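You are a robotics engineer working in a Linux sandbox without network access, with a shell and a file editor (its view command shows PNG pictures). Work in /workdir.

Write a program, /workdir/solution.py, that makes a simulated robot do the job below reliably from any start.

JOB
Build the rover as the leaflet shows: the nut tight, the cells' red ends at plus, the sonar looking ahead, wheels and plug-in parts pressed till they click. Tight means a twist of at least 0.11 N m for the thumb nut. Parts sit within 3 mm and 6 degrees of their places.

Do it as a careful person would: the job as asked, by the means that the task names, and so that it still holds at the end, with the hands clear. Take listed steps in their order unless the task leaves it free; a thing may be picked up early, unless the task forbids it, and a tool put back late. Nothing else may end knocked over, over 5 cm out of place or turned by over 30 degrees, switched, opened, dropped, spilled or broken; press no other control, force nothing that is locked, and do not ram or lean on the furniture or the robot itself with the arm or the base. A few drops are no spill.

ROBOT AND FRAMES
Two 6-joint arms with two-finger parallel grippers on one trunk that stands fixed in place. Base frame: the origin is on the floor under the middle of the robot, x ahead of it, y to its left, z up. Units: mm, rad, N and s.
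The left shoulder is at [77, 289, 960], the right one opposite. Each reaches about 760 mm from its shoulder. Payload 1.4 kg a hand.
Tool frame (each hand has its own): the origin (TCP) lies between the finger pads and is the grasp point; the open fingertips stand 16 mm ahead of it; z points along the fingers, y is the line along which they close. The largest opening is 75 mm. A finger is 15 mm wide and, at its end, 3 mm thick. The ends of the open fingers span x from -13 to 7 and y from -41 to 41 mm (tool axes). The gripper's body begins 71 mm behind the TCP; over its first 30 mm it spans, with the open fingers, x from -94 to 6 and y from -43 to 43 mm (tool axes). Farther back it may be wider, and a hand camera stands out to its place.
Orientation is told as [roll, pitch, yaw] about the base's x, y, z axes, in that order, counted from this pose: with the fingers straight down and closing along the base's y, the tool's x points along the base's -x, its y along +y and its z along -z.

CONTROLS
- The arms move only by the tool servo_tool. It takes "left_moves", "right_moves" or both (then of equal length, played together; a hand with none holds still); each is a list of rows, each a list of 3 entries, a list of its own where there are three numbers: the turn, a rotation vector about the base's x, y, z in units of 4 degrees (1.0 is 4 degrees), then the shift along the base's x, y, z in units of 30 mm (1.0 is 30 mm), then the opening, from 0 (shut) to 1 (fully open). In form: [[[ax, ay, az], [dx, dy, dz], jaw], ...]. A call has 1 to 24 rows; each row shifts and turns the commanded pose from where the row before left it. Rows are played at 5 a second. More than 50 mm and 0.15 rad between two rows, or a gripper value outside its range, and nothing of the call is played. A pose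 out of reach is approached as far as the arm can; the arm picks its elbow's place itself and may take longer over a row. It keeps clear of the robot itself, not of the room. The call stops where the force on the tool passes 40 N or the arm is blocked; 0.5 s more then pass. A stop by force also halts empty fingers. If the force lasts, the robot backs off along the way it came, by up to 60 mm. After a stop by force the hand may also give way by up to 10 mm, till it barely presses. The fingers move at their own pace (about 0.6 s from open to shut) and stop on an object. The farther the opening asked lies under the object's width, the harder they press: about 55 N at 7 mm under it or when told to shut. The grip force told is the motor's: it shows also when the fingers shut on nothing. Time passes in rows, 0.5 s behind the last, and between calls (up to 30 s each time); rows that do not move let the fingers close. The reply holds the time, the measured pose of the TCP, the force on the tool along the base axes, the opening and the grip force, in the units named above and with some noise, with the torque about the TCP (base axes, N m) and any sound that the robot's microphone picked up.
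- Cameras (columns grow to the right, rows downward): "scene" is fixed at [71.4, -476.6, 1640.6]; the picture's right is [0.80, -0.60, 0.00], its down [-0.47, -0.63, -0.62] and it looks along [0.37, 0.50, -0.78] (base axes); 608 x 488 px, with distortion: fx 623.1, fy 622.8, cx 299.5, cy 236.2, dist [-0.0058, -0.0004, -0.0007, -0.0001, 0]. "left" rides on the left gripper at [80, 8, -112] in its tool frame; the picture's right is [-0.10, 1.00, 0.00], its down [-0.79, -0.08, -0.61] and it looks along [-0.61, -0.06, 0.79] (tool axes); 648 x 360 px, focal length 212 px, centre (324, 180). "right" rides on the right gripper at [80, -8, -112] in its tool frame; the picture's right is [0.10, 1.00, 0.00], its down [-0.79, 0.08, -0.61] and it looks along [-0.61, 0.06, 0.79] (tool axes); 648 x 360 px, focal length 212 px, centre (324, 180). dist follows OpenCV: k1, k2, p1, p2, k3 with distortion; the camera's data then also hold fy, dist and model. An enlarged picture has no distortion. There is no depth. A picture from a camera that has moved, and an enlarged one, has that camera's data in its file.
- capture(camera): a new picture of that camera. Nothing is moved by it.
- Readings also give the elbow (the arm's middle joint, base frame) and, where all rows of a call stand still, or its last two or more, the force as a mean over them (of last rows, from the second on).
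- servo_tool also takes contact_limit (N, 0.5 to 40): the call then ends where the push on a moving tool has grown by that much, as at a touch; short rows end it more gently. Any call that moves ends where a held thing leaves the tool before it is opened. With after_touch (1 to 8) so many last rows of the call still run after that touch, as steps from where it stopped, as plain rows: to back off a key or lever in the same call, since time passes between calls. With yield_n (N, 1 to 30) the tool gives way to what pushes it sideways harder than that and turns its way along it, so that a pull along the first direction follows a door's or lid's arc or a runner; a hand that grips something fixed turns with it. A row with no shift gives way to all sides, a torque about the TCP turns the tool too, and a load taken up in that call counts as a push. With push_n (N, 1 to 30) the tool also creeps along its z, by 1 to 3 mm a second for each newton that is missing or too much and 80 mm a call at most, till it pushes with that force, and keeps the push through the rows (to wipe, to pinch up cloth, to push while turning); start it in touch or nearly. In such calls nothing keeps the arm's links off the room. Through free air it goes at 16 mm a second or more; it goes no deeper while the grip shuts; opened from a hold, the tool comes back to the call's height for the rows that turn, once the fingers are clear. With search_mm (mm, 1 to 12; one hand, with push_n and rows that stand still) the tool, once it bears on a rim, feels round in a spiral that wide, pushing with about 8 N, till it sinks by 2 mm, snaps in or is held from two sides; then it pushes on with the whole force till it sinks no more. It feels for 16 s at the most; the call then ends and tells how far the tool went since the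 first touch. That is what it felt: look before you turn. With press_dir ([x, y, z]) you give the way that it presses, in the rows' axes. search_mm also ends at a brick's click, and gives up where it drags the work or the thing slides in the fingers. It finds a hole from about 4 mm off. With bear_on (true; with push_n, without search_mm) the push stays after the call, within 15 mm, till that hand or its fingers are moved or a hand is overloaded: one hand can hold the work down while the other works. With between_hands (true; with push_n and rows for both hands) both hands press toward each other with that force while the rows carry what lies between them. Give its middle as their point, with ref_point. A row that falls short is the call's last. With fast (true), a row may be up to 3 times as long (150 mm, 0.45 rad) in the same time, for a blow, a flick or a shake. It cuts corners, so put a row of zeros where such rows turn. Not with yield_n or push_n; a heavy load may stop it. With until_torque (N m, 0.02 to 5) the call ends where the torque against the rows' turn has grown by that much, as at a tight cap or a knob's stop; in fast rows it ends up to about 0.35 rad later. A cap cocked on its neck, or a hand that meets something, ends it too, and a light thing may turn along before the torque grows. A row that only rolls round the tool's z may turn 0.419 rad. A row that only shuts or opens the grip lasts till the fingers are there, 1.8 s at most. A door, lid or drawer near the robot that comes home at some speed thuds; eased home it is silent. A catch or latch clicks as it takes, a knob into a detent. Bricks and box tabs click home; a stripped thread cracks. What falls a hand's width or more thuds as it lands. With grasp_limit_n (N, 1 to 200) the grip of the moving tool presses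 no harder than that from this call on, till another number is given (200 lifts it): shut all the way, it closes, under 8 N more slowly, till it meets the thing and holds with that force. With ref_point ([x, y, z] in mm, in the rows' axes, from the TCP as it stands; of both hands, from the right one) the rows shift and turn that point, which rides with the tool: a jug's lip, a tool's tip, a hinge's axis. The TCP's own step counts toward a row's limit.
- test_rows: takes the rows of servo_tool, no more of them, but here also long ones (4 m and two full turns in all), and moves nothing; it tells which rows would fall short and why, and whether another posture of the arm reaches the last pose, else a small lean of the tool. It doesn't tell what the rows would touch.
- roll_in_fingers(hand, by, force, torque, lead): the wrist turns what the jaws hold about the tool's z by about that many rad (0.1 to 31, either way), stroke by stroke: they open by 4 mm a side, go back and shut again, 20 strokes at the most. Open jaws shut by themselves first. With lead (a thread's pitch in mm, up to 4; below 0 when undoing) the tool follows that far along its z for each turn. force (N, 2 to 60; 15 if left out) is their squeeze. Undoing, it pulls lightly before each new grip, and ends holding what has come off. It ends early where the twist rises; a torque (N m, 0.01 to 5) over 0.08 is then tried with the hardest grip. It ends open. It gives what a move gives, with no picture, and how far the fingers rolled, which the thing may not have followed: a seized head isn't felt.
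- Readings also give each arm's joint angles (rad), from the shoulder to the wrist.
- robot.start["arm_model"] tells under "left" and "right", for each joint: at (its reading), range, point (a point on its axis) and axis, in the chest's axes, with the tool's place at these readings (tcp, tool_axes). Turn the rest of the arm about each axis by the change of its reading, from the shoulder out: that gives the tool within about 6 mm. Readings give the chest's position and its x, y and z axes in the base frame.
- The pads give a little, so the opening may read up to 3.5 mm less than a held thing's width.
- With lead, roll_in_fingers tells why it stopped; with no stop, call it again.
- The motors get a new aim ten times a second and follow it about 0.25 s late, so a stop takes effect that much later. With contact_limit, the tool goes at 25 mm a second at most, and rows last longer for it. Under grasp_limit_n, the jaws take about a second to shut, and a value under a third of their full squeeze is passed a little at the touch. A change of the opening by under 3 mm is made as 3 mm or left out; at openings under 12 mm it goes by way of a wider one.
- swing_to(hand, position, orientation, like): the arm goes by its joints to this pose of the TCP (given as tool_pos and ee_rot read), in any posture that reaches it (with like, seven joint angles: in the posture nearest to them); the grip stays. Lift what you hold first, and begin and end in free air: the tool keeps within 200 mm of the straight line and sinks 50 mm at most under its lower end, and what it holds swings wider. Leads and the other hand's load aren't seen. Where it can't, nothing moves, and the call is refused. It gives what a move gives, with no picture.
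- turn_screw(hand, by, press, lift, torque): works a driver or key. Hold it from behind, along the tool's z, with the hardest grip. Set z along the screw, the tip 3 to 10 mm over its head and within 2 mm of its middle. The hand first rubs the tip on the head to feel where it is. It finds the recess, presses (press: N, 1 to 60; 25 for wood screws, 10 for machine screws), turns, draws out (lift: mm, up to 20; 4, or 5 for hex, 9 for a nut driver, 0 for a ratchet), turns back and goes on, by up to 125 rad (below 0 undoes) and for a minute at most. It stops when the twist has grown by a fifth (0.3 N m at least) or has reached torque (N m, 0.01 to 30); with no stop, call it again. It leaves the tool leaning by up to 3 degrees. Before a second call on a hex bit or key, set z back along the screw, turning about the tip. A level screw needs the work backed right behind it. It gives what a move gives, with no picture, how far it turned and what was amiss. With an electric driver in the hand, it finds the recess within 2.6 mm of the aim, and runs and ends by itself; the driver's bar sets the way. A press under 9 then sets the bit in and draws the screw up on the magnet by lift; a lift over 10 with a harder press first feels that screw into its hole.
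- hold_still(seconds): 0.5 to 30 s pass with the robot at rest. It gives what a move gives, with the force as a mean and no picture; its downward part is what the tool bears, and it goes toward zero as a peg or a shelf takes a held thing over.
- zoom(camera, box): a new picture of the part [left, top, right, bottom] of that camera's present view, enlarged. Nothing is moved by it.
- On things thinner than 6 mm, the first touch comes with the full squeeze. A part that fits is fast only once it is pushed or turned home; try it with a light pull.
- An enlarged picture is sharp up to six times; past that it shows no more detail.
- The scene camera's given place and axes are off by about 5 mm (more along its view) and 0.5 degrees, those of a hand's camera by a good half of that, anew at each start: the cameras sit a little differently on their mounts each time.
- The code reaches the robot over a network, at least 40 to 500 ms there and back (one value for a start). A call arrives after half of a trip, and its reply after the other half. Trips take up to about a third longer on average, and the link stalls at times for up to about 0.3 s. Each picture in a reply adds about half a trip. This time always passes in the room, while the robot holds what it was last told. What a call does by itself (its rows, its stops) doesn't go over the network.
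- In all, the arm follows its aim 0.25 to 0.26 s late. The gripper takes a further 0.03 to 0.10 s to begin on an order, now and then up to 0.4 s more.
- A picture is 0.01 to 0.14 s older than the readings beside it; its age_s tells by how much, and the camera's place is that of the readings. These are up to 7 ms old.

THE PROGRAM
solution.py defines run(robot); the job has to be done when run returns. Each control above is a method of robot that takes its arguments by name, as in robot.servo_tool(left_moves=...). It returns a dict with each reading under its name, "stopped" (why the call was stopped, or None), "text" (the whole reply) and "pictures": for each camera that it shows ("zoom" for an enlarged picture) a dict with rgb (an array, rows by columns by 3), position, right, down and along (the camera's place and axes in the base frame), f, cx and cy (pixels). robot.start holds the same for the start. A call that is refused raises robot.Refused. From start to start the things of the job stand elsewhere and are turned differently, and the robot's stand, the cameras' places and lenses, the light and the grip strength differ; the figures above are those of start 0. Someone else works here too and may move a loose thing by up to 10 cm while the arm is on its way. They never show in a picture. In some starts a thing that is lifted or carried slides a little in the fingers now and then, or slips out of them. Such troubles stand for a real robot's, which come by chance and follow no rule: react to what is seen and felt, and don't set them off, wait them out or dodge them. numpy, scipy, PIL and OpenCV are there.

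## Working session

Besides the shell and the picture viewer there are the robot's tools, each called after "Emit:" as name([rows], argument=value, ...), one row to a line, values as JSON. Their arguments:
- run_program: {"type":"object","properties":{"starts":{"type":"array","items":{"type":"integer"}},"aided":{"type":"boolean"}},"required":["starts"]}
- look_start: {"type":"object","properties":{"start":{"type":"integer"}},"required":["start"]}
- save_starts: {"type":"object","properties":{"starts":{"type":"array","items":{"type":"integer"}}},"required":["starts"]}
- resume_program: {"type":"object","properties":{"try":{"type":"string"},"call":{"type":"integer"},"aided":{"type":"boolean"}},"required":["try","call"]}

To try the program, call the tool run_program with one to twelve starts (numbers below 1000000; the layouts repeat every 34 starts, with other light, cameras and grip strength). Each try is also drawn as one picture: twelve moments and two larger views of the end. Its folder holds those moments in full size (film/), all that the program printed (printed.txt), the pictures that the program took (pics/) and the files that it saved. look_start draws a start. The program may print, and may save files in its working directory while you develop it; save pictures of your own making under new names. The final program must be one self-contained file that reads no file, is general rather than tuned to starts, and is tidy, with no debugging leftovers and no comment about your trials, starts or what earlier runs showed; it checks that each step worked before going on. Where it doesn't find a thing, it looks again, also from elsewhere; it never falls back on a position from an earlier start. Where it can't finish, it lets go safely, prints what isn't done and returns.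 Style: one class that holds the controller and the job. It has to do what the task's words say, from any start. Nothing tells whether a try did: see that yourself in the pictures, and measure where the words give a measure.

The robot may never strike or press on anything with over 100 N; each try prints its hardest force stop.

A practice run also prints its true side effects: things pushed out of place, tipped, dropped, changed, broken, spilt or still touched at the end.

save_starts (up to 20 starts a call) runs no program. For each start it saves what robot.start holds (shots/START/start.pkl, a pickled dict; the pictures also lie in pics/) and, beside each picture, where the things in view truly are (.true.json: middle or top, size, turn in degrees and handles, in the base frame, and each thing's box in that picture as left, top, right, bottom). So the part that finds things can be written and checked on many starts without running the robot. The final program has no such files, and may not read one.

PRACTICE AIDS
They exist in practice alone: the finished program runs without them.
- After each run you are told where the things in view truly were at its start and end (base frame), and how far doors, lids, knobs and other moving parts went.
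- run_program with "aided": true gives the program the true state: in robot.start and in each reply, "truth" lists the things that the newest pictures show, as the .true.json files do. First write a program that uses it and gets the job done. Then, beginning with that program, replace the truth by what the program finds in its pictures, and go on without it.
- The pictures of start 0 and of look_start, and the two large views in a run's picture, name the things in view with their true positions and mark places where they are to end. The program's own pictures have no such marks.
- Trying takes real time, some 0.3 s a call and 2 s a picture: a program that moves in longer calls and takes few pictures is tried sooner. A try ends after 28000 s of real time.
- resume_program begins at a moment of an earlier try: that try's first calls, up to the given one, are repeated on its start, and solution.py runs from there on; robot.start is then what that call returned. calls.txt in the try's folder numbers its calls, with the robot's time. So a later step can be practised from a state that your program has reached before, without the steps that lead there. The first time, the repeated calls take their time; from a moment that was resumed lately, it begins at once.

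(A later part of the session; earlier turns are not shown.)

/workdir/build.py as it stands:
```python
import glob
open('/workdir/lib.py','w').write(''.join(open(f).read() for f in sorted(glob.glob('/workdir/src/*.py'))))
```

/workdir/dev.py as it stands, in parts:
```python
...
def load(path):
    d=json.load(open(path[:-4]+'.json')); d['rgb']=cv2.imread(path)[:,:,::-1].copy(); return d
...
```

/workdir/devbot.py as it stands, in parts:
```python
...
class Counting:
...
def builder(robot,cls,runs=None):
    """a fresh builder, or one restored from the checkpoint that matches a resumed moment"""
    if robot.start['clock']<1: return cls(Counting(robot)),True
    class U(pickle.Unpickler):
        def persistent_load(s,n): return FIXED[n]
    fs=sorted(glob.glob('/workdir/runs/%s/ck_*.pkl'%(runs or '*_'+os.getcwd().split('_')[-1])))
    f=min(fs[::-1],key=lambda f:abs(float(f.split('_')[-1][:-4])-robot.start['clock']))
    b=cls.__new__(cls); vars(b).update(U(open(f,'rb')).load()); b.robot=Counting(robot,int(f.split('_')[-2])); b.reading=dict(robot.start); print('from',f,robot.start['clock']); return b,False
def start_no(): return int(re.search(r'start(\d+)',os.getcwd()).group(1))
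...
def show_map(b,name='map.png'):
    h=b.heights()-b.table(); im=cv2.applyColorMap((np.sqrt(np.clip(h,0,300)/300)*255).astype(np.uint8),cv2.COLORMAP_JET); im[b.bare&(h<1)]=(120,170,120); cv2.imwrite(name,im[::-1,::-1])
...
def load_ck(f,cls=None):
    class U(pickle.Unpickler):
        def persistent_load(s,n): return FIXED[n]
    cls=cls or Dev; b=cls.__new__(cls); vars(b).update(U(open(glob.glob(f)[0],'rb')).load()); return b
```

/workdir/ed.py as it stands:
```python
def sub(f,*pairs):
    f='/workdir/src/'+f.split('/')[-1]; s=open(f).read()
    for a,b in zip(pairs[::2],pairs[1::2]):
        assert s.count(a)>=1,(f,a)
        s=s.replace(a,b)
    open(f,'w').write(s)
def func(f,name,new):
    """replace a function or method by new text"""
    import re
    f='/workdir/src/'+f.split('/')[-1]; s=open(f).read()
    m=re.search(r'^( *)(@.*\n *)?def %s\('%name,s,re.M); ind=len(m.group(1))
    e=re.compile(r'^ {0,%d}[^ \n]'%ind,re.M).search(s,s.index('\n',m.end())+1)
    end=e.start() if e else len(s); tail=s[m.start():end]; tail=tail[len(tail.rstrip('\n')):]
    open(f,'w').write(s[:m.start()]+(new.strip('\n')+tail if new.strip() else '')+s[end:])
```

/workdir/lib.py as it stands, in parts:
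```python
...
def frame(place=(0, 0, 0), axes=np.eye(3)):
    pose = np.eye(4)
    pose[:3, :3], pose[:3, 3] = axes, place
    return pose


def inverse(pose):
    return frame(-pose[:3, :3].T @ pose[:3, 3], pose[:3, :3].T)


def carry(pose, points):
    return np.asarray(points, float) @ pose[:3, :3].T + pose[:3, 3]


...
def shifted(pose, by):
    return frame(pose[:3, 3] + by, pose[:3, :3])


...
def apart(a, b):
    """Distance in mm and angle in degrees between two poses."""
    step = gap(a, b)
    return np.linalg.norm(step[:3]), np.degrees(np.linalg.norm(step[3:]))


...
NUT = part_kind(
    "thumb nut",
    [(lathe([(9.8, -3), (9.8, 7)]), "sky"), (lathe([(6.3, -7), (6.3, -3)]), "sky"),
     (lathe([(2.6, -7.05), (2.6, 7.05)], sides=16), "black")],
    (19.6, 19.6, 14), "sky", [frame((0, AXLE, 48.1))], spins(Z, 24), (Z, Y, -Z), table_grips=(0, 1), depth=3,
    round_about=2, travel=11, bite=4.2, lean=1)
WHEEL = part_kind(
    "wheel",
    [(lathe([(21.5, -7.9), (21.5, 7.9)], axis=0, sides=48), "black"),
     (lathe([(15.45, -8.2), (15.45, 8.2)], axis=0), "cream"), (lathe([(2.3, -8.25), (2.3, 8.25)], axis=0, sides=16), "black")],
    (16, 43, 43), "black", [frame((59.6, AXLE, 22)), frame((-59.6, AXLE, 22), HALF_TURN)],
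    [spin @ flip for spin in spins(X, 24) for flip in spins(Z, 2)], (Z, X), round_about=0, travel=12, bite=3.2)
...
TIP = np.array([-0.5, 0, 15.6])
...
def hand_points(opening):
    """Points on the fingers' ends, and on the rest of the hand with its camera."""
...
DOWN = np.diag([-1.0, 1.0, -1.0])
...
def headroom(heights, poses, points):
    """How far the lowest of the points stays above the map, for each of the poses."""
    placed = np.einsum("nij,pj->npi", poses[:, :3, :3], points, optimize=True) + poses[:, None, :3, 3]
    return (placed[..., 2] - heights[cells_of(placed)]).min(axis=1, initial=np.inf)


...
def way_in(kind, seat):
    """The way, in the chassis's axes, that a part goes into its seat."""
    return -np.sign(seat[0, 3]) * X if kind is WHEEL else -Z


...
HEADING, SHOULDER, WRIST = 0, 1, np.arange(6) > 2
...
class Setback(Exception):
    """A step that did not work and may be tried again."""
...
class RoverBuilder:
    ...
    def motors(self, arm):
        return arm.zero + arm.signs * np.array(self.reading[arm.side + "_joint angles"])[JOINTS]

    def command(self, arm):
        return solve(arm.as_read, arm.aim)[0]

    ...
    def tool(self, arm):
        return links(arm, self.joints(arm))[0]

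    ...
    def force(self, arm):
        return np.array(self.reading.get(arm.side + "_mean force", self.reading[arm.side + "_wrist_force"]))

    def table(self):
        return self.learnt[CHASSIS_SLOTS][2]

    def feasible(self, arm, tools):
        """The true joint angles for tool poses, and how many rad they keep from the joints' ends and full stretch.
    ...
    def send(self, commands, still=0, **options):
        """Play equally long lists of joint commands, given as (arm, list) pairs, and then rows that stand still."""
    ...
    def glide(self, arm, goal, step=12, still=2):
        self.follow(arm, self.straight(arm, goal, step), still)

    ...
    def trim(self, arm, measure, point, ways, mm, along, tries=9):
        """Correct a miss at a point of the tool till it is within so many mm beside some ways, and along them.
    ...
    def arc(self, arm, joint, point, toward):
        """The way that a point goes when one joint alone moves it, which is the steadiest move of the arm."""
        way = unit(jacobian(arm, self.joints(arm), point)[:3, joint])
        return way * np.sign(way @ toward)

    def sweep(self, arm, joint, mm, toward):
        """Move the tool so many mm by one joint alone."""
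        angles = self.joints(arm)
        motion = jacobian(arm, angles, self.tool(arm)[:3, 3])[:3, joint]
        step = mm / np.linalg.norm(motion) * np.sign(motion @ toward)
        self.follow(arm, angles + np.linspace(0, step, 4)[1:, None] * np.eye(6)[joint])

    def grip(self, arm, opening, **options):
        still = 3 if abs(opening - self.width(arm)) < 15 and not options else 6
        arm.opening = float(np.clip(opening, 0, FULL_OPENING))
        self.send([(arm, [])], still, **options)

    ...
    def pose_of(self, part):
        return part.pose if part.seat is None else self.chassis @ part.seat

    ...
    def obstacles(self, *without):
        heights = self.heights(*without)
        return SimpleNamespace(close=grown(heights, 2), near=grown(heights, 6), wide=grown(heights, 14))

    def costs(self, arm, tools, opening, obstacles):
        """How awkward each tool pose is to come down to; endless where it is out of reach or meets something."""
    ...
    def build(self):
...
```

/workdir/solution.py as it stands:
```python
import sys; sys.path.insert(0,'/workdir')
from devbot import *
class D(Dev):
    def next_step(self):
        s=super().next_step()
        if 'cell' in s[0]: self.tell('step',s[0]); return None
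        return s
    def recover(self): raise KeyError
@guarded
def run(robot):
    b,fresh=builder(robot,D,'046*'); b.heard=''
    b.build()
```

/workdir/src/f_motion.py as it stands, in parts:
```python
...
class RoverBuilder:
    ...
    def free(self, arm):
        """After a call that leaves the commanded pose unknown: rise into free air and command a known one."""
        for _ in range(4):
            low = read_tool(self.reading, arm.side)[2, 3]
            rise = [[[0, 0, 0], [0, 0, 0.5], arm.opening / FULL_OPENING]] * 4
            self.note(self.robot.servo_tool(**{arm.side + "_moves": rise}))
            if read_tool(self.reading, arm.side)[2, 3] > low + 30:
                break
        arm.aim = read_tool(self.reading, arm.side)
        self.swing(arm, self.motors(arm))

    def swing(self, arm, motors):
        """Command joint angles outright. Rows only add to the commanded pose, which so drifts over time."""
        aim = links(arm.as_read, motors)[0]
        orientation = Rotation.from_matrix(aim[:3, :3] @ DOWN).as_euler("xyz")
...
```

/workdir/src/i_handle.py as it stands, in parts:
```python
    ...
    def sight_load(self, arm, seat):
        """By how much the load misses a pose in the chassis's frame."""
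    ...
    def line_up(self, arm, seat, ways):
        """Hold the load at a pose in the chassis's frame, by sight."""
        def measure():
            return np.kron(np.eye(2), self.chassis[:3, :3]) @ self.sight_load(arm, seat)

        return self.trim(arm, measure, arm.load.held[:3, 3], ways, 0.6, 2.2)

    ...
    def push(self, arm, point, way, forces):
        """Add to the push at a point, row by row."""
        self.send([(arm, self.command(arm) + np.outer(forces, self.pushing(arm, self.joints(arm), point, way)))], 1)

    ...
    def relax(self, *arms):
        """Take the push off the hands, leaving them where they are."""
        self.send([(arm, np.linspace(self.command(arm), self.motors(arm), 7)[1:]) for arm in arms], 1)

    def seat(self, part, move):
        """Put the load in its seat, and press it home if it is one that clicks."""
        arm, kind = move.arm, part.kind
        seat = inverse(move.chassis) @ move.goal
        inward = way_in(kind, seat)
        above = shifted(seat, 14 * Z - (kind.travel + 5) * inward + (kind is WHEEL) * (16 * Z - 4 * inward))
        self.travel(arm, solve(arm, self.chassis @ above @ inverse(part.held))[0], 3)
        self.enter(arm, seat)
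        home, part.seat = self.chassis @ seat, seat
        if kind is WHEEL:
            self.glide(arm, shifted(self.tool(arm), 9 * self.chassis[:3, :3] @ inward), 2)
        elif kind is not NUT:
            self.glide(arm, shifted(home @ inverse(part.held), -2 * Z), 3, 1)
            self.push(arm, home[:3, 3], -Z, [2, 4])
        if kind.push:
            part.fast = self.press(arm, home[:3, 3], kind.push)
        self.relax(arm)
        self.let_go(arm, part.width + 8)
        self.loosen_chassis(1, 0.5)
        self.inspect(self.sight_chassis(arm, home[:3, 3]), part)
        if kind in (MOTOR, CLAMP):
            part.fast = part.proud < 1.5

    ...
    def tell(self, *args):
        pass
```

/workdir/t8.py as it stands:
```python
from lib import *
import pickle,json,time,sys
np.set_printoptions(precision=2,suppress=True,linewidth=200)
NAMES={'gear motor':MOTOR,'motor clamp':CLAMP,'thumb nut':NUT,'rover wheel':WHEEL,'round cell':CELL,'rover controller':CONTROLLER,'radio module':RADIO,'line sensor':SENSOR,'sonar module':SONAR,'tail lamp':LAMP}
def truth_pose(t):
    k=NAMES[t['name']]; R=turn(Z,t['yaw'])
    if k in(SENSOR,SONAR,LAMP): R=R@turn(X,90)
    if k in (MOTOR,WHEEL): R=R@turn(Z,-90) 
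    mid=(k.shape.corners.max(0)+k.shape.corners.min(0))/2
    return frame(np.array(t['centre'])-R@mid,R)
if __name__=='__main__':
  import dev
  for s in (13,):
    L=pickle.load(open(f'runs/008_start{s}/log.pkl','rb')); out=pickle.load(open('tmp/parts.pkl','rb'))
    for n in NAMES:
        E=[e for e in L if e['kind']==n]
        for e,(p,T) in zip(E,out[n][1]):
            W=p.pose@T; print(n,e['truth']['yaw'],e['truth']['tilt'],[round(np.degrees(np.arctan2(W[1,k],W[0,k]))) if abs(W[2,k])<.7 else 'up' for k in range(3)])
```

```bash
cd /workdir; cat runs/052_start0/log.txt | grep -v " trim \| load " | cut -c1-150 | tail -120
```

```text
CK 675 1285 mount the wheel
1284.8 plan wheel left [381. 215.] [18. 18.] 16.0
1298.3 part wheel 0.87 221 [-8.7 -4.   0.3 -0.3  0.1  0.7] sw 0.19
1307.0 part wheel 0.75 224 [ 0.1 -0.2  0.5 -0.  -0.  -0.1] sw 0.02
1309.9 grip 16.0 15.8 [-0.   0.  -0.1  0.  -0.1  0. ]
1331.8 part wheel 0.92 257 [-5.9  3.4  0.3  0.2 -0.2 -0. ] sw 0.09
1331.8 plan wheel left SEAT [0. 0.] 43.0
1338.5 part wheel 0.93 481 [-1.9  1.9  0.   0.3 -0.1  0.2] sw 0.13
1343.2 part wheel 0.94 495 [-0.1 -1.   0.3  0.1 -0.1 -0.2] sw 0.13
1345.9 grip 43.0 42.5 [0.4 0.  0.4 0.  0.  0. ]
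1356.7 miss [-7.5  1.  29.6 -0.2  0.6  0.5]
1359.5 miss [-0.2  0.7  4.4 -0.1 -0.   0.1]
1362.2 miss [ 1.1  0.4  3.  -0.3 -0.2 -0.2]
1365.2 miss [ 0.9  0.1 -0.3 -0.3 -0.2 -0.1]
1369.3 miss [-4.6 -0.3 -0.  -1.3  0.3 -0.3]
1369.3 floor [-4.55 -0.34 -0.01 -0.02  0.01 -0.  ]
1372.0 miss [ 0.4 -2.5  0.2 -1.1  1.1 -1.1]
1372.0 force [ 2.67 -0.04 -0.21] [430.98  86.68]
1378.3 miss [ 2.3 -3.3  1.6 -0.3  0.1 -0.6]
1381.0 miss [-0.5 -1.6  0.3 -0.3 -0.1  0. ]
1383.7 miss [ 0.  -0.5  0.4  0.1 -0.3  0.3]
1387.7 miss [-4.8  2.  -0.4 -0.8  0.1  0.2]
1387.7 floor [-4.81  1.98 -0.39 -0.01  0.    0.  ]
1390.4 miss [ 4.8 -0.6  0.  -0.5  0.2 -1. ]
1390.4 force [ 0.89  0.29 -0.73] [430.31  86.71]
1399.6 inspect wheel 0.87 470 [-1.5 -0.  -0.1  0.   0.3 -0.6] loose [-1.3 -0.  -0.4] sw 0.12 d 185
CK 742 1400 mount the wheel
1399.6 plan wheel left [381. 213.] [24. 24.] 16.0
1406.4 part wheel 0.89 212 [ 0.1 -5.8  1.5 -0.2  0.   0.1] sw 0.24
1413.2 part wheel 0.65 263 [-3.8  1.1 -0.6 -0.3  0.1 -1. ] sw 0.34
1418.2 grip 16.0 15.8 [ 1.6  0.   0.9  0.  -0.5 -0. ]
1440.2 part wheel 0.93 245 [-5.3  2.6  0.8  0.1 -0.   0.9] sw 0.13
1440.2 plan wheel left SEAT [12. 12.] 43.0
1446.9 part wheel 0.93 505 [-2.5  0.4  0.1  0.  -0.   0. ] sw 0.16
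1449.6 part wheel 0.95 537 [-0.2 -0.2  0.4 -0.   0.1  0. ] sw 0.09
1452.5 grip 43.0 42.5 [-0.5  0.   0.9 -0.  -0.2 -0. ]
1464.2 miss [ 6.4 -1.3 24.1  0.3  0.7  0. ]
1466.7 miss [ 0.1 -0.3  4.  -0.1  0.3 -0.1]
1469.4 miss [-0.  -2.1 -0.6 -0.6  0.5 -0.2]
1472.1 miss [ 0.4 -0.8 -2.6 -0.3  0.3 -0.2]
1476.0 miss [ 5.3 -2.2  4.7 -0.3  0.4 -0.1]
1476.0 floor [ 5.27 -2.19  4.7  -0.01  0.01 -0.  ]
1478.8 miss [ 0.1  1.6  5.  -0.3  0.5 -0.1]
1478.8 force [-2.22  0.64 -0.76] [432.27  89.62]
1484.8 miss [-0.4 -1.1 -0.1 -0.3  0.1 -0.5]
1487.5 miss [-1.4 -1.8 -0.  -0.7 -0.  -0.2]
1490.2 miss [-1.   0.6 -0.8 -0.1 -0.2 -0. ]
1494.1 miss [ 2.3 -3.9 -0.2 -0.6  0.7  0.3]
1494.1 floor [ 2.3  -3.89 -0.21 -0.01  0.01  0.  ]
1496.9 miss [-2.4 -0.1 -0.2 -0.9  0.1  0.3]
1496.9 force [-0.66 -1.56  1.25] [432.08  89.73]
1503.1 miss [-0.  -2.2 -1.3 -0.9 -0.4 -0.5]
1505.8 miss [-2.7 -5.1 -4.7 -1.3  0.6 -0.3]
1508.6 miss [-2.  -2.5 -3.4 -0.6  0.7 -0.1]
1511.2 miss [-0.5  0.2 -2.4  0.2  0.3 -0.1]
1515.2 miss [ 4.7 -1.4  2.   0.   0.7 -0. ]
1515.2 floor [ 4.68 -1.37  2.01  0.    0.01 -0.  ]
1517.9 miss [-0.2  0.3  1.  -0.1  0.6 -0.6]
1517.9 force [-2.43  0.86 -0.29] [433.78  93.83]
1524.2 miss [-0.7 -2.5 -2.5 -0.6  0.4 -0.4]
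1527.0 miss [-1.5 -2.2 -2.4 -0.7  0.4 -0.3]
1529.8 miss [-0.2 -0.2 -2.1 -0.1  0.2  0.1]
1533.7 miss [ 2.4 -3.3  0.3 -0.4  1.   0.3]
1533.7 floor [ 2.41 -3.29  0.26 -0.01  0.02  0.01]
1536.5 miss [-2.  -0.1 -0.3 -0.4  0.8  0.3]
1536.5 force [ 1.36 -2.21  0.01] [435.99  95.98]
1542.7 miss [-1.2 -0.2  0.2 -0.1  0.3 -0.1]
1545.4 miss [-1.5 -0.8 -1.1 -0.4  0.1 -0.2]
1548.1 miss [-2.  -1.6 -0.7 -0.7  0.1 -0.2]
1550.8 miss [-0.3  1.6 -0.4  0.  -0.4 -0. ]
1553.5 miss [-2.8 -2.2 -3.6 -0.9  0.3 -0.1]
1556.1 miss [-1.3  0.  -2.4 -0.4 -0.2 -0.1]
1560.0 miss [ 2.5 -3.1  0.2 -0.5  0.3  0.1]
1560.0 floor [ 2.54 -3.09  0.17 -0.01  0.01  0.  ]
1562.9 miss [-1.6 -0.5  0.4 -0.5  1.6 -0.4]
1562.9 force [-2.97  1.02 -1.35] [437.79  96.3 ]
1568.8 miss [-1.7  0.1  3.4 -0.1 -1.3 -0.2]
1571.5 miss [-2.7  1.1  1.2  0.7 -0.5  0.1]
1574.2 miss [-1.3 -0.5 -0.2  0.3 -0.8 -0. ]
1576.8 miss [-1.1 -0.4 -1.3  0.3 -0.7 -0.1]
1580.8 miss [ 3.5 -3.  -0.   0.  -0.3  0. ]
1580.8 floor [ 3.5  -3.03 -0.02  0.   -0.    0.  ]
1583.5 miss [-0.7  0.1 -0.2 -0.3 -0.8  0.3]
1583.5 force [ 0.29 -1.78  0.55] [438.63  97.63]
1589.7 miss [-1.2  1.3  2.5 -0.2 -0.4  0.1]
1592.5 miss [-3.1 -1.2 -2.9 -0.6  0.4  0. ]
1595.2 miss [-1.6 -1.2 -1.3 -0.4 -0.3 -0.6]
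1597.9 miss [-2.5 -2.9 -3.7 -0.8 -0.  -0.3]
1600.6 miss [-2.2 -3.6 -4.1 -0.8 -0.1  0.3]
1603.3 miss [-2.2 -3.  -2.2 -0.6 -0.2  0.1]
1605.9 miss [ 1.1  1.1 -1.8  0.4 -1.1  0. ]
1608.6 miss [-1.1 -0.9 -1.7  0.1 -0.3  0. ]
1612.5 miss [ 0.8 -5.  -0.3 -0.2  0.7  0.1]
1612.5 floor [ 0.77 -4.97 -0.34 -0.    0.01  0.  ]
1615.3 miss [ 0.1 -3.2  0.6 -0.2  0.4 -1.7]
1615.3 force [-1.78  0.62 -0.59] [438.76 102.36]
1621.4 miss [-3.1 -2.1 -1.5 -0.6  0.5 -0.4]
1624.1 miss [-3.3 -3.5 -4.3 -0.8  0.4 -0.2]
1626.8 miss [-2.  -2.  -4.5 -0.4  0.   0. ]
1629.4 miss [-0.9 -0.4 -3.   0.1 -0.3 -0.1]
1632.1 miss [-0.7 -0.3 -1.3  0.  -0.5  0.2]
1636.0 miss [ 2.4 -4.2 -0.2 -0.3  0.1  0.3]
1636.0 floor [ 2.43 -4.24 -0.18 -0.    0.    0.  ]
1638.8 miss [-2.6  0.  -0.1 -0.7 -0.5  0.4]
1638.8 force [-0.04 -1.55  0.19] [439.9  104.91]
```

```bash
cd /workdir; python3 - <<'EOF'
from ed import *
func('i_handle.py','enter','''    def lower_in(self, arm, mouth):
        """Line the load up over the mouth of its seat, and let it down by the shoulder alone."""
        point = carry(self.chassis, mouth[:3, 3])
        down = self.arc(arm, SHOULDER, point, -Z)
        if self.line_up(arm, shifted(mouth, -4 * down @ self.chassis[:3, :3]), [down]):
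            self.sweep(arm, SHOULDER, 9, -Z)
            self.push(arm, point, -Z, [2, 4])

    def slide_on(self, arm, mouth):
        """Let a wheel down on the table, which gives it the height of its shaft, and sweep it across the shaft's tip."""
        point, inward = carry(self.chassis, mouth[:3, 3]), way_in(WHEEL, mouth)
        onward = self.chassis[:3, :3] @ inward
        down, across = self.arc(arm, SHOULDER, point, -Z), self.arc(arm, HEADING, point, onward)
        if not self.line_up(arm, shifted(mouth, 1.2 * inward - (5 * down + 7 * across) @ self.chassis[:3, :3]), [down, across]):
            return
        for mm in (9, 6):
            self.sweep(arm, SHOULDER, mm, -Z)
            self.send([(arm, np.where(np.arange(6) == SHOULDER, self.motors(arm), self.command(arm)))], 1)
            if self.sight_load(arm, mouth)[2] < 0.7:
                break
        self.sweep(arm, HEADING, 12, onward)
        if self.sight_load(arm, mouth)[:3] @ inward > 1.2:
            self.glide(arm, shifted(self.tool(arm), 10 * onward), 2)

    def enter(self, arm, seat):
        """Bring the load into the mouth of its seat. Where it lands beside that, draw back and aim anew."""
        kind, aside, inward = arm.load.kind, np.zeros(3), way_in(arm.load.kind, seat)
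        mouth = shifted(seat, -kind.travel * inward)
        self.sight_load(arm, mouth)
        for _ in range(8):
            (self.slide_on if kind is WHEEL else self.lower_in)(arm, shifted(mouth, aside))
            miss = self.sight_load(arm, mouth)[:3]
            self.tell("force", self.force(arm), self.chassis[:2, 3])
            if miss @ inward > kind.bite and np.linalg.norm(np.cross(miss, inward)) < 2.5:
                return
            aside = (0.5 * aside - 0.3 * np.clip(miss, -2, 2) + self.random.normal(0, 0.4, 3)) * (inward == 0) * (1, 1, 0)
            self.relax(arm)
            self.glide(arm, shifted(self.tool(arm), -8 * self.chassis[:3, :3] @ inward), 4, 0)
        raise Setback(f"the {kind.name} does not go in")
''')
sub('i_handle.py','''        return self.trim(arm, measure, arm.load''','''        self.glide(arm, shifted(self.chassis @ seat @ inverse(arm.load.held), 3 * Z), 6, 1)
        return self.trim(arm, measure, arm.load''',
'''        if kind is WHEEL:
            self.glide(arm, shifted(self.tool(arm), 9 * self.chassis[:3, :3] @ inward), 2)
        elif kind is not NUT:''','''        if kind not in (NUT, WHEEL):''')
EOF
python3 build.py && python3 -c "import lib"
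```

```text
(no output)
```

Emit:
resume_program(try="052_start0", call=742)

```text
start 0: the program ran to its end; ended at 1630 s after 155 calls; force stops 0; side effects: none; picture: runs/053_start0/film.png
truly, at the start (base frame, mm): rover chassis middle [507.0, 52.0, 766.0], turned -86.0 degrees; gear motor middle [324.0, 139.0, 750.0], turned -94.0 degrees; gear motor middle [442.0, -109.0, 750.0], turned -83.0 degrees; motor clamp middle [496.0, 405.0, 746.0], turned 164.0 degrees; rover wheel middle [604.0, 314.0, 768.0], turned 172.0 degrees; round cell middle [556.0, 280.0, 755.0], turned -98.0 degrees; line sensor middle [515.0, -271.0, 747.0], turned 39.0 degrees; rover wheel middle [592.0, 235.0, 768.0], turned 172.0 degrees; round cell middle [517.0, 286.0, 755.0], turned -98.0 degrees; line sensor middle [657.0, -219.0, 747.0], turned -36.0 degrees; thumb nut middle [552.0, 157.0, 747.0], turned 19.0 degrees; rover controller middle [457.0, -218.0, 748.0], turned -76.0 degrees; radio module middle [442.0, -38.0, 748.0], turned 40.0 degrees; sonar module middle [510.0, -75.0, 750.0], turned 175.0 degrees; tail lamp middle [593.0, -98.0, 748.0], turned -86.0 degrees; wheel rest middle [563.0, 279.0, 747.0], turned -98.0 degrees
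truly, at the end (base frame, mm): rover chassis middle [435.0, 98.0, 766.0], turned -85.0 degrees; gear motor middle [501.0, 139.0, 762.0], turned -54.0 degrees; gear motor middle [507.0, 68.0, 762.0], turned -86.0 degrees; motor clamp middle [504.0, 104.0, 774.0], turned 96.0 degrees; rover wheel middle [510.0, 39.0, 762.0], turned -177.0 degrees; round cell middle [558.0, 280.0, 755.0], turned -99.0 degrees; line sensor middle [515.0, -271.0, 747.0], turned 39.0 degrees; rover wheel middle [499.0, 164.0, 762.0], turned -175.0 degrees; round cell middle [518.0, 286.0, 755.0], turned -99.0 degrees; line sensor middle [657.0, -219.0, 747.0], turned -36.0 degrees; thumb nut middle [504.0, 104.0, 788.0], turned 171.0 degrees; rover controller middle [457.0, -218.0, 748.0], turned -76.0 degrees; radio module middle [360.0, -76.0, 748.0], turned 30.0 degrees; sonar module middle [510.0, -75.0, 750.0], turned 175.0 degrees; tail lamp middle [593.0, -98.0, 748.0], turned -86.0 degrees; leaflet middle [750.0, 40.0, 873.0], turned -90.0 degrees
from /workdir/runs/046_start0/ck_775_1447.9.pkl 1400.0
Setback (press the wheels home): there is no room to press the wheels.
 "solution.py", line 12, in run
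    b.build()
    ~~~~~~~^^ "/workdir/lib.py", line 2127, in build
    self.recover()
    ~~~~~~~~~~~~^^ "solution.py", line 8, in recover
    def recover(self): raise KeyError
                       ^^^^^^^^^^^^^^
KeyError
```

```bash
cd /workdir; sed -i "s/,'046\*')/)/" solution.py; cat runs/053_start0/log.txt | grep -v " trim \| load " | cut -c1-150 | tail -70; cat > t25.py <<'EOF'
from devbot import *
b=load_ck(sorted(glob.glob('runs/053_start0/ck_*'))[-1]); show_map(b,'tmp/map.png')
W=[p for p in b.parts if p.kind is WHEEL]
ob=b.obstacles(*W)
poses = np.array([frame(-5 * lean[:, 2], lean @ turn(Y, tilt) @ turn(Z, spin) @ DOWN) @ frame(-TIP)
                          for lean in (turn(X, a) for a in range(-30, 31, 10)) for tilt in range(30, 60, 5) for spin in (0, 180)])
for arm, wheel in zip(b.arms, sorted(W, key=lambda wheel: -b.pose_of(wheel)[1, 3])):
    pose=b.pose_of(wheel); print(arm.side,pose.round(2))
    for mm in (0,22):
        T=pose@frame(mm*X)@poses; ang,room=b.feasible(arm,T); ends,rest=hand_points(54)
        print((room>0.1).sum(),(headroom(ob.close,T,ends)>1).sum(),(headroom(ob.near,T,rest)>4).sum(),np.isfinite(b.costs(arm,T,54,ob)).sum())
EOF
python3 t25.py
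```

```text
1406.3 part wheel 0.87 213 [-0.1 -7.   1.6 -0.3  0.1  0.1] sw 0.24
1413.2 part wheel 0.66 262 [-2.8  1.4 -0.3 -0.4  0.1 -1. ] sw 0.27
1418.2 grip 16.0 15.8 [ 2.4  0.   1.5  0.  -0.4 -0. ]
1438.0 part wheel 0.93 248 [-1.4 -1.3  1.2  0.2 -0.1 -0.4] sw 0.12
1438.0 plan wheel left SEAT [12. 12.] 43.0
1444.8 part wheel 0.93 509 [-2.   1.   0.4  0.  -0.   0.2] sw 0.16
1449.9 part wheel 0.95 537 [-0.9  0.1  0.1 -0.1  0.1  0.1] sw 0.07
1452.8 grip 43.0 42.5 [ 0.7  0.   1.2  0.   0.1 -0. ]
1464.2 miss [ 5.5  0.  24.   0.1  0.7  0.2]
1466.8 miss [-1.4 -1.4 -2.1 -0.6  0.6 -0.3]
1469.6 miss [-0.5 -1.  -1.9 -0.5  0.3 -0.3]
1473.5 miss [ 3.4 -6.3 -0.5 -1.   1.  -0.1]
1476.4 miss [ 0.1 -4.  -0.4 -1.   1.  -0.5]
1476.4 miss [ 0.2 -4.  -0.5 -1.   0.9 -0.5]
1476.4 force [ 0.31 -1.26 -0.07] [431.95  89.58]
1483.2 miss [-1.1 -1.1  0.3 -0.4  0.1 -0.6]
1485.9 miss [-2.1 -2.8 -1.4 -0.7  0.3 -0.2]
1488.5 miss [-0.4 -0.3 -1.1 -0.1 -0.2  0.1]
1492.5 miss [ 4.3 -4.  -0.4 -0.4  0.4  0.2]
1495.2 miss [ 2.6 -2.8 -0.2 -1.4 -1.2  0.8]
1495.2 miss [-0.5  0.4 -0.2 -1.2 -1.   1.2]
1495.2 force [-0.81 -1.44  2.  ] [430.97  87.56]
1502.0 miss [ 0.4 -2.4 -1.7 -0.4 -0.4 -0.5]
1504.6 miss [-0.6 -2.8 -1.5 -0.3 -0.3 -0.4]
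1507.2 miss [-1.8 -1.8 -2.7  0.   0.3 -0.2]
1510.0 miss [-1.4 -1.7 -0.1  0.2  0.   0.1]
1512.6 miss [-0.2 -0.1 -1.5  0.7 -0.2  0.1]
1516.6 miss [ 4.8 -3.8 -0.5  0.2  0.6  0.2]
1519.4 miss [-0.8 -0.1 -0.3 -0.2 -0.   0.7]
1519.4 miss [-0.7  0.1 -0.4 -0.2 -0.2  0.8]
1519.4 force [-2.59 -0.31  1.27] [431.08  88.62]
1526.2 miss [ 1.5 -2.4 -2.2 -0.5 -0.1 -0.1]
1528.9 miss [-2.  -4.  -3.6 -0.7  1.  -0.1]
1531.6 miss [-1.4 -2.3 -3.  -0.1  0.7 -0.1]
1534.3 miss [ 0.8 -0.4 -2.7  0.4  0.2 -0.4]
1536.9 miss [-0.2 -1.5 -2.4  0.1  0.5 -0.1]
1540.8 miss [ 4.6 -5.5  0.3 -0.   1.   0. ]
1543.6 miss [ 0.1 -1.1  1.5  0.1  0.9  0.2]
1543.6 miss [ 0.2 -1.4  1.5  0.1  0.9  0.2]
1543.6 force [-3.11  1.09 -0.21] [433.15  92.16]
1550.3 miss [-1.2 -0.3 -1.9 -0.4  0.4 -0.4]
1553.1 miss [-0.3  1.5  0.1 -0.3 -0.5 -0.5]
1555.8 miss [-0.5  0.7 -0.  -0.1  0.3  0.1]
1559.9 miss [ 4.2 -3.5 -0.5 -0.2  0.9  0.3]
1562.7 miss [-0.8 -0.1  0.9 -0.2  0.8  0.4]
1562.7 miss [-0.8 -0.1  0.9 -0.2  0.8  0.4]
1562.7 force [-3.9   1.73 -0.86] [433.13  94.09]
1569.4 miss [-2.2 -2.5 -4.  -0.8  0.4  0. ]
1572.1 miss [-2.4 -1.2 -4.9 -0.4  0.2  0. ]
1574.8 miss [-1.9 -1.3 -4.3 -0.3 -0.1 -0.2]
1577.5 miss [-2.2 -1.8 -3.1 -0.5 -0.1 -0.6]
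1580.1 miss [-3.4 -3.3 -2.7 -0.8  0.  -0.3]
1582.8 miss [-0.5  0.3 -2.3  0.  -0.6  0.2]
1586.7 miss [ 4.8 -2.7 -0.4 -0.1 -0.1  0.4]
1589.5 miss [ 0.1  0.3  1.6 -0.3 -0.1  0.2]
1589.5 miss [ 0.2 -0.1  1.9 -0.3 -0.2  0.2]
1589.5 force [-3.4   1.77 -0.77] [434.1   96.08]
1596.4 miss [-1.8 -1.8 -3.7 -0.6  0.2 -0.1]
1599.1 miss [-2.5 -2.4 -4.9 -0.6  0.2  0. ]
1601.8 miss [-1.2 -0.4 -3.4 -0.1 -0.2 -0. ]
1604.5 miss [-1.4 -0.3 -3.1 -0.2 -0.1  0.1]
1607.2 miss [-1.5 -0.4 -2.7 -0.2 -0.1  0.1]
1611.2 miss [ 3.2 -4.  -0.2 -0.3  0.2  0.2]
1613.9 miss [-3.1  0.1 -0.3 -0.3  0.2  0.8]
1617.2 miss [-6.5 -0.3 -0.4 -0.1 -0.7  0.4]
1617.2 force [ 3.53 -2.81  0.58] [434.96  97.33]
1623.9 inspect wheel 0.90 386 [ 4.9 -0.4 -0.7  0.   1.2  0.3] loose [ 5.6 -0.4 -1.4] sw 0.21 d 179
CK 926 1624 press the wheels home
1628.9 inspect wheel 0.94 266 [-1.   0.1  0.   0.1  0.3 -0. ] loose [-1.   0.1  0.2] sw 0.12 d 218
1628.9 inspect wheel 0.75 427 [ 4.7 -0.4 -0.1 -0.   0.6  0.3] loose [ 4.9 -0.3 -0.6] sw 0.10 d 221
left [[  0.08   1.    -0.   501.06]
 [ -1.     0.08   0.   161.32]
 [  0.     0.     1.   763.05]
 [  0.     0.     0.     1.  ]]
6 7 22 0
5 4 24 0
right [[  0.08   1.    -0.   510.83]
 [ -1.     0.08   0.    42.52]
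 [  0.     0.     1.   763.15]
 [  0.     0.     0.     1.  ]]
32 58 41 17
56 58 44 24
```

```bash
cd /workdir; python3 - <<'EOF'
from ed import *
sub('i_handle.py','''        for mm in (9, 6):
            self.sweep(arm, SHOULDER, mm, -Z)
            self.send([(arm, np.where(np.arange(6) == SHOULDER, self.motors(arm), self.command(arm)))], 1)
            if self.sight_load(arm, mouth)[2] < 0.7:
                break
        self.sweep(arm, HEADING, 12, onward)
        if self.sight_load(arm, mouth)[:3] @ inward > 1.2:
            self.glide(arm, shifted(self.tool(arm), 10 * onward), 2)
''','''        for _ in range(4):
            if (height := self.sight_load(arm, mouth)[2]) < 0.7:
                break
            self.sweep(arm, SHOULDER, height + 1, -Z)
        for mm in (11, 5, 5):
            self.sweep(arm, HEADING, mm, onward)
            miss = self.sight_load(arm, mouth)[:3]
            if miss @ inward > 1.2:
                return self.glide(arm, shifted(self.tool(arm), 11 * onward), 2)
            if miss @ inward > -1 and np.linalg.norm(np.cross(miss, inward)) > 2.5:
                return
''',
'''        home, part.seat = self.chassis @ seat, seat
''','''        home, part.seat = self.chassis @ seat, min(kind.seats, key=lambda listed: apart(listed, seat)[0])
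''')
EOF
python3 build.py && python3 -c "import lib"; grep -n "def sweep" -A8 src/f_motion.py
```

```text
254:    def sweep(self, arm, joint, mm, toward):
255-        """Move the tool so many mm by one joint alone."""
256-        angles = self.joints(arm)
257-        motion = jacobian(arm, angles, self.tool(arm)[:3, 3])[:3, joint]
258-        step = mm / np.linalg.norm(motion) * np.sign(motion @ toward)
259-        self.follow(arm, angles + np.linspace(0, step, 4)[1:, None] * np.eye(6)[joint])
260-
261-    def grip(self, arm, opening, **options):
262-        still = 3 if abs(opening - self.width(arm)) < 15 and not options else 6
```

```bash
cd /workdir; sed -i 's/self.sweep(arm, SHOULDER, height + 1, -Z)/self.sweep(arm, SHOULDER, max(3, height + 1), -Z)/' src/i_handle.py; python3 build.py; python3 - <<'EOF'
s=open('devbot.py').read()
s=s.replace("b.robot=Counting(robot,int(f.split('_')[-2]));","b.robot=Counting(robot,int(f.split('_')[-2])); patch(b);")
s+='''
def patch(b):
    for p in b.parts:
        if p.seat is not None: p.seat=min(p.kind.seats,key=lambda s:apart(s,p.seat)[0])
'''
open('devbot.py','w').write(s)
EOF
ls runs/052_start0/ck*
```

```text
runs/052_start0/ck_675_1284.8.pkl
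runs/052_start0/ck_742_1399.6.pkl
```

Emit:
resume_program(try="052_start0", call=742)

```text
start 0: the program ran to its end; ended at 1701 s after 187 calls; force stops 0; side effects: none; picture: runs/054_start0/film.png
truly, at the start (base frame, mm): rover chassis middle [507.0, 52.0, 766.0], turned -86.0 degrees; gear motor middle [324.0, 139.0, 750.0], turned -94.0 degrees; gear motor middle [442.0, -109.0, 750.0], turned -83.0 degrees; motor clamp middle [496.0, 405.0, 746.0], turned 164.0 degrees; rover wheel middle [604.0, 314.0, 768.0], turned 172.0 degrees; round cell middle [556.0, 280.0, 755.0], turned -98.0 degrees; line sensor middle [515.0, -271.0, 747.0], turned 39.0 degrees; rover wheel middle [592.0, 235.0, 768.0], turned 172.0 degrees; round cell middle [517.0, 286.0, 755.0], turned -98.0 degrees; line sensor middle [657.0, -219.0, 747.0], turned -36.0 degrees; thumb nut middle [552.0, 157.0, 747.0], turned 19.0 degrees; rover controller middle [457.0, -218.0, 748.0], turned -76.0 degrees; radio module middle [442.0, -38.0, 748.0], turned 40.0 degrees; sonar module middle [510.0, -75.0, 750.0], turned 175.0 degrees; tail lamp middle [593.0, -98.0, 748.0], turned -86.0 degrees; wheel rest middle [563.0, 279.0, 747.0], turned -98.0 degrees
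truly, at the end (base frame, mm): rover chassis middle [432.0, 97.0, 766.0], turned -87.0 degrees; gear motor middle [499.0, 136.0, 762.0], turned -87.0 degrees; gear motor middle [503.0, 65.0, 762.0], turned -88.0 degrees; motor clamp middle [501.0, 101.0, 774.0], turned 94.0 degrees; rover wheel middle [504.0, 41.0, 762.0], turned 3.0 degrees; round cell middle [558.0, 280.0, 755.0], turned -99.0 degrees; line sensor middle [515.0, -271.0, 747.0], turned 39.0 degrees; rover wheel middle [498.0, 160.0, 762.0], turned -177.0 degrees; round cell middle [519.0, 286.0, 755.0], turned -99.0 degrees; line sensor middle [657.0, -219.0, 747.0], turned -36.0 degrees; thumb nut middle [502.0, 101.0, 788.0], turned 169.0 degrees; rover controller middle [457.0, -218.0, 748.0], turned -76.0 degrees; radio module middle [360.0, -76.0, 748.0], turned 30.0 degrees; sonar module middle [510.0, -75.0, 750.0], turned 175.0 degrees; tail lamp middle [593.0, -98.0, 748.0], turned -86.0 degrees; small propeller middle [355.0, 645.0, 746.0], turned -86.0 degrees
from /workdir/runs/053_start0/ck_775_1400.0.pkl 1400.0
The rover is built.
```

```bash
cd /workdir; cat runs/054_start0/log.txt | grep -v " trim \| load " | cut -c1-150 | tail -90
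```

```text
1415.2 part wheel 0.74 262 [-3.8  2.8  1.1 -0.   0.  -1.9] sw -0.02
1420.0 grip 16.0 15.8 [ 0.   0.   0.8  0.  -1.1  0. ]
1442.1 part wheel 0.96 225 [-0.5 -0.9  0.3  0.1 -0.1  0. ] sw 0.06
1442.1 plan wheel left SEAT [12. 12.] 43.0
1448.7 part wheel 0.93 510 [-1.7  0.1 -0.4  0.  -0.   0.2] sw 0.12
1451.4 part wheel 0.95 537 [ 1.  -0.1  0.2 -0.   0.   0. ] sw 0.08
1456.4 grip 43.0 41.8 [-0.3  0.   1.1 -0.  -0.2  0. ]
1467.8 miss [ 5.2 -0.3 24.2  0.   0.9  0.4]
1470.4 miss [-0.6 -1.  -1.3 -0.5  0.3  0. ]
1473.1 miss [-2.3 -3.4 -1.8 -0.8  0.7  0.1]
1475.8 miss [-1.1 -1.3 -2.6 -0.4  0.5 -0. ]
1478.5 miss [-0.3 -0.6 -0.  -0.2  0.  -0.4]
1478.5 miss [ 5.5 -3.   4.6 -0.   0.2 -0.3]
1481.9 miss [ 4.8 -3.6  1.1 -0.2  0.6 -0.5]
1484.6 miss [ 3.8 -4.7 -0.6 -0.5  0.8 -0.4]
1487.3 miss [ 2.4 -3.7 -0.4 -1.  -0.1  0. ]
1489.9 miss [ 0.2 -1.9 -0.5 -0.8  0.  -0.4]
1492.5 miss [ 0.2 -1.9 -0.5 -0.8  0.1 -0.3]
1492.5 miss [ 0.1 -1.9 -0.5 -0.8  0.1 -0.4]
1492.5 force [ 1.87 -3.09  2.54] [432.16  89.68]
1499.2 miss [-1.3 -1.2 -1.5 -0.2  0.2 -0.1]
1501.9 miss [-1.5  0.7 -1.3 -0.  -0.2 -0. ]
1501.9 miss [ 4.3 -1.6  3.3  0.1 -0.   0. ]
1505.2 miss [ 3.2 -2.9  1.6 -0.2  0.4  0.1]
1507.8 miss [ 2.1 -4.2 -0.6 -0.4  0.5  0.2]
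1510.5 miss [ 0.2 -3.1 -0.5 -0.8 -0.1 -0.6]
1510.5 miss [ 0.2 -2.3 -0.4 -0.8 -0.1 -0.6]
1510.5 force [-1.58 -0.4   2.01] [432.24  92.66]
1517.4 miss [-3.5 -3.9 -4.1 -1.1  0.6 -0.1]
1520.1 miss [-2.3 -1.7 -4.4 -0.7  0.1 -0. ]
1522.8 miss [-2.1 -1.3 -4.3 -0.6  0.   0.1]
1525.6 miss [-1.2 -0.2  2.5 -0.  -0.7 -0. ]
1528.3 miss [-3.5 -3.  -4.2 -0.4 -0.1 -0.1]
1531.0 miss [-1.8 -1.2 -0.4  0.  -0.6 -0.2]
1533.7 miss [-2.9 -2.6 -1.9 -0.3 -0.3 -0.2]
1536.4 miss [-0.3  1.2 -1.5  0.6 -1.   0.1]
1539.0 miss [-0.4  1.2 -1.4  0.6 -1.   0.1]
1539.0 miss [ 5.2 -1.4  3.3  0.7 -0.9  0.2]
1542.3 miss [ 4.1 -2.7  1.7  0.4 -0.6  0.1]
1545.0 miss [ 2.8 -4.4 -0.3  0.1 -0.3  0.1]
1547.8 miss [-0.7 -1.2 -0.5  0.2 -0.6  0.6]
1550.4 miss [-0.6 -1.  -0.6  0.1 -0.6  0.5]
1553.1 miss [-0.6 -0.8 -0.6  0.2 -0.7  0.5]
1553.1 miss [-0.7 -0.2 -0.5  0.2 -0.6  0.4]
1553.1 force [-2.09 -0.18  1.81] [433.2   92.83]
1560.1 miss [-1.3 -0.  -0.3 -0.6 -0.2 -0. ]
1562.9 miss [-3.1 -2.8 -5.2 -1.1  0.4 -0. ]
1565.5 miss [-2.3 -2.  -4.8 -0.7  0.2  0. ]
1568.2 miss [-3.8 -4.3 -2.9 -0.9  0.2  0. ]
1570.8 miss [-1.4 -1.3 -2.6 -0.1 -0.3 -0.1]
1570.8 miss [ 4.3 -3.8  2.1  0.  -0.2  0. ]
1574.1 miss [ 4.  -4.5  2.2 -0.1 -0.1  0.1]
1576.8 miss [ 3.8 -5.   1.5 -0.2 -0.   0.1]
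1579.5 miss [ 2.7 -6.5 -0.5 -0.4  0.2  0.1]
1582.1 miss [ 2.5 -6.2 -0.4 -0.8 -0.4  0.3]
1584.8 miss [ 2.4 -6.2 -0.5 -0.9 -0.4  0.3]
1587.5 miss [ 2.3 -6.1 -0.5 -0.8 -0.4  0.2]
1587.5 miss [ 2.2 -6.3 -0.5 -0.8 -0.4  0.4]
1587.5 force [ 0.88 -2.77  2.39] [433.59  93.36]
1594.3 miss [-0.3  0.  -0.5 -0.4 -0.5 -0. ]
1594.3 miss [ 5.5 -2.5  4.1 -0.2 -0.4  0. ]
1597.5 miss [ 2.8 -4.3  0.5 -0.6  0.4 -0.2]
1600.3 miss [-3.2 -0.5 -0.1 -0.6  0.3  0. ]
1603.6 miss [-7.4 -0.4 -0.5 -0.5 -0.5 -0.2]
1603.6 force [ 3.23 -2.83  0.08] [433.91  95.28]
1610.2 inspect wheel 0.89 387 [ 3.6 -0.6 -0.6  0.   1.8  0.1] loose [ 4.2 -0.6 -1.4] sw 0.20 d 181
CK 918 1610 press the wheels home
1615.0 inspect wheel 0.94 392 [-1.  -0.7 -0.1 -0.   0.2  0.1] loose [-1.3 -0.7 -1.2] sw 0.14 d 264
1615.0 inspect wheel 0.70 408 [ 3.4 -0.5 -0.  -0.1  1.1 -0.1] loose [ 3.5 -0.5 -0.5] sw 0.07 d 263
1657.4 gripped [42.1, 42.5]
1659.2 bear 10  [7, 8]
1659.2 tips [-55.4  70.1  19.7] [57.3 67.8 20.9] [39, 49]
1660.9 bear 13  [10, 11]
1660.9 tips [-53.9  69.6  20. ] [56.2 67.1 21.1] [50, 64]
1662.6 bear 16  [13, 14]
1662.6 tips [-52.8  69.6  20.3] [54.8 66.7 21.5] [62, 79]
1664.3 bear 19  [15, 18]
1664.3 tips [-51.5  69.3  20.7] [54.8 66.4 21.7] [73, 94]
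1666.1 bear 22  [18, 19]
1666.1 tips [-50.8  69.6  21.1] [53.6 66.9 23. ] [84, 109]
1667.7 bear 25  [21, 21]
1667.7 tips [-49.7  69.5  21.4] [52.2 66.7 23.4] [96, 124]
1669.3 heard snap
1669.3 bear 28 snap [23, 24]
1669.3 tips [-48.1  69.7  22.2] [49.6 66.2 24.7] [106, 138]
1671.0 bear 32  [27, 29]
1671.0 tips [-46.6  69.7  22.9] [49.  66.  24.4] [121, 158]
1691.2 inspect wheel 0.91 271 [ 0.1 -0.3 -0.1 -0.1 -0.2 -0. ] loose [ 0.  -0.4 -0.6] sw 0.09 d 217
1691.2 inspect wheel 0.83 343 [ 0.2 -0.4 -0.1  0.1 -0.2  0.6] loose [ 0.3 -0.4 -0.4] sw 0.14 d 224
CK 958 1691 mount the cell
```

```bash
cd /workdir; python3 - <<'EOF'
from ed import *
func('i_handle.py','slide_on','''    def slide_on(self, arm, mouth):
        """Stand a wheel on the table, which gives it the height of its shaft, and sweep it across the shaft's tip."""
        point, inward = carry(self.chassis, mouth[:3, 3]), way_in(WHEEL, mouth)
        onward = self.chassis[:3, :3] @ inward
        down, across = (self.arc(arm, joint, point, way) @ self.chassis[:3, :3] for joint, way in ((SHOULDER, -Z), (HEADING, onward)))
        start = 1.2 * inward - 5 * down - 8 * across
        for _ in range(4):
            self.line_up(arm, shifted(mouth, start), [self.chassis[:3, :3] @ way for way in (down, across)])
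            self.sweep(arm, SHOULDER, self.sight_load(arm, mouth)[2] + 3.5, -Z)
            # A new grip takes the wheel's pressure off the table.
            self.grip(arm, arm.load.width + 5)
            self.grip(arm, 0)
            miss = self.sight_load(arm, mouth)[:3] - 1.2 * inward
            beside = miss[1] - across[1] * miss[0] / across[0]
            self.tell("beside", round(beside, 1))
            if abs(beside) < 0.9:
                break
            start -= 0.7 * beside * Y
        for mm in (12, 5, 5):
            self.sweep(arm, HEADING, mm, onward)
            miss = self.sight_load(arm, mouth)[:3]
            if miss @ inward > 1.2:
                return self.glide(arm, shifted(self.tool(arm), 11 * onward), 2)
            if miss @ inward > -1 and np.linalg.norm(np.cross(miss, inward)) > 2.5:
                return
''')
EOF
python3 build.py && python3 -c "import lib"
cat > solution.py <<'EOF'
import sys; sys.path.insert(0,'/workdir')
from devbot import *
@guarded
def run(robot):
    b,fresh=builder(robot,Dev); b.heard=''
    b.build()
EOF
```

```text
(no output)
```

Emit:
resume_program(try="052_start0", call=742)

```text
start 0: the program ran to its end; ended at 2858 s after 858 calls; force stops 0; side effects: none; picture: runs/055_start0/film.png
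truly, at the start (base frame, mm): rover chassis middle [507.0, 52.0, 766.0], turned -86.0 degrees; gear motor middle [324.0, 139.0, 750.0], turned -94.0 degrees; gear motor middle [442.0, -109.0, 750.0], turned -83.0 degrees; motor clamp middle [496.0, 405.0, 746.0], turned 164.0 degrees; rover wheel middle [604.0, 314.0, 768.0], turned 172.0 degrees; round cell middle [556.0, 280.0, 755.0], turned -98.0 degrees; line sensor middle [515.0, -271.0, 747.0], turned 39.0 degrees; rover wheel middle [592.0, 235.0, 768.0], turned 172.0 degrees; round cell middle [517.0, 286.0, 755.0], turned -98.0 degrees; line sensor middle [657.0, -219.0, 747.0], turned -36.0 degrees; thumb nut middle [552.0, 157.0, 747.0], turned 19.0 degrees; rover controller middle [457.0, -218.0, 748.0], turned -76.0 degrees; radio module middle [442.0, -38.0, 748.0], turned 40.0 degrees; sonar module middle [510.0, -75.0, 750.0], turned 175.0 degrees; tail lamp middle [593.0, -98.0, 748.0], turned -86.0 degrees; wheel rest middle [563.0, 279.0, 747.0], turned -98.0 degrees
truly, at the end (base frame, mm): rover chassis middle [425.0, 94.0, 766.0], turned -90.0 degrees; gear motor middle [494.0, 130.0, 762.0], turned 13.0 degrees; gear motor middle [494.0, 58.0, 762.0], turned -91.0 degrees; motor clamp middle [494.0, 95.0, 774.0], turned 91.0 degrees; rover wheel middle [494.0, 33.0, 762.0], turned 1.0 degrees; round cell middle [445.0, 94.0, 761.0], turned -90.0 degrees; line sensor middle [319.0, 57.0, 765.0], turned -90.0 degrees; rover wheel middle [494.0, 154.0, 762.0], turned -180.0 degrees; round cell middle [403.0, 94.0, 761.0], turned -90.0 degrees; line sensor middle [319.0, 131.0, 765.0], turned 180.0 degrees; thumb nut middle [495.0, 94.0, 788.0], turned 167.0 degrees; rover controller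 middle [360.0, 114.0, 760.0], turned 90.0 degrees; radio module middle [360.0, 63.0, 760.0], turned -90.0 degrees; sonar module middle [510.0, -75.0, 750.0], turned 175.0 degrees; tail lamp middle [536.0, 94.0, 770.0], turned -42.0 degrees; small propeller middle [355.0, 645.0, 746.0], turned -86.0 degrees
from /workdir/runs/054_start0/ck_775_1400.0.pkl 1400.0
Setback (mount the radio): stopped in row 3 (right hand): the arm was blocked; the commanded pose is now the measured one.
Setback (mount the sonar): the sonar is not where it was.
Setback (mount the sonar): the sonar is not where it was.
Setback (mount the sonar): the sonar is not where it was.
Setback (mount the sonar): the sonar is not where it was.
Setback (mount the sonar): the sonar is not where it was.
Setback (mount the sonar): the sonar is not where it was.
Not done: mount the sonar, and what follows that in the leaflet.
```

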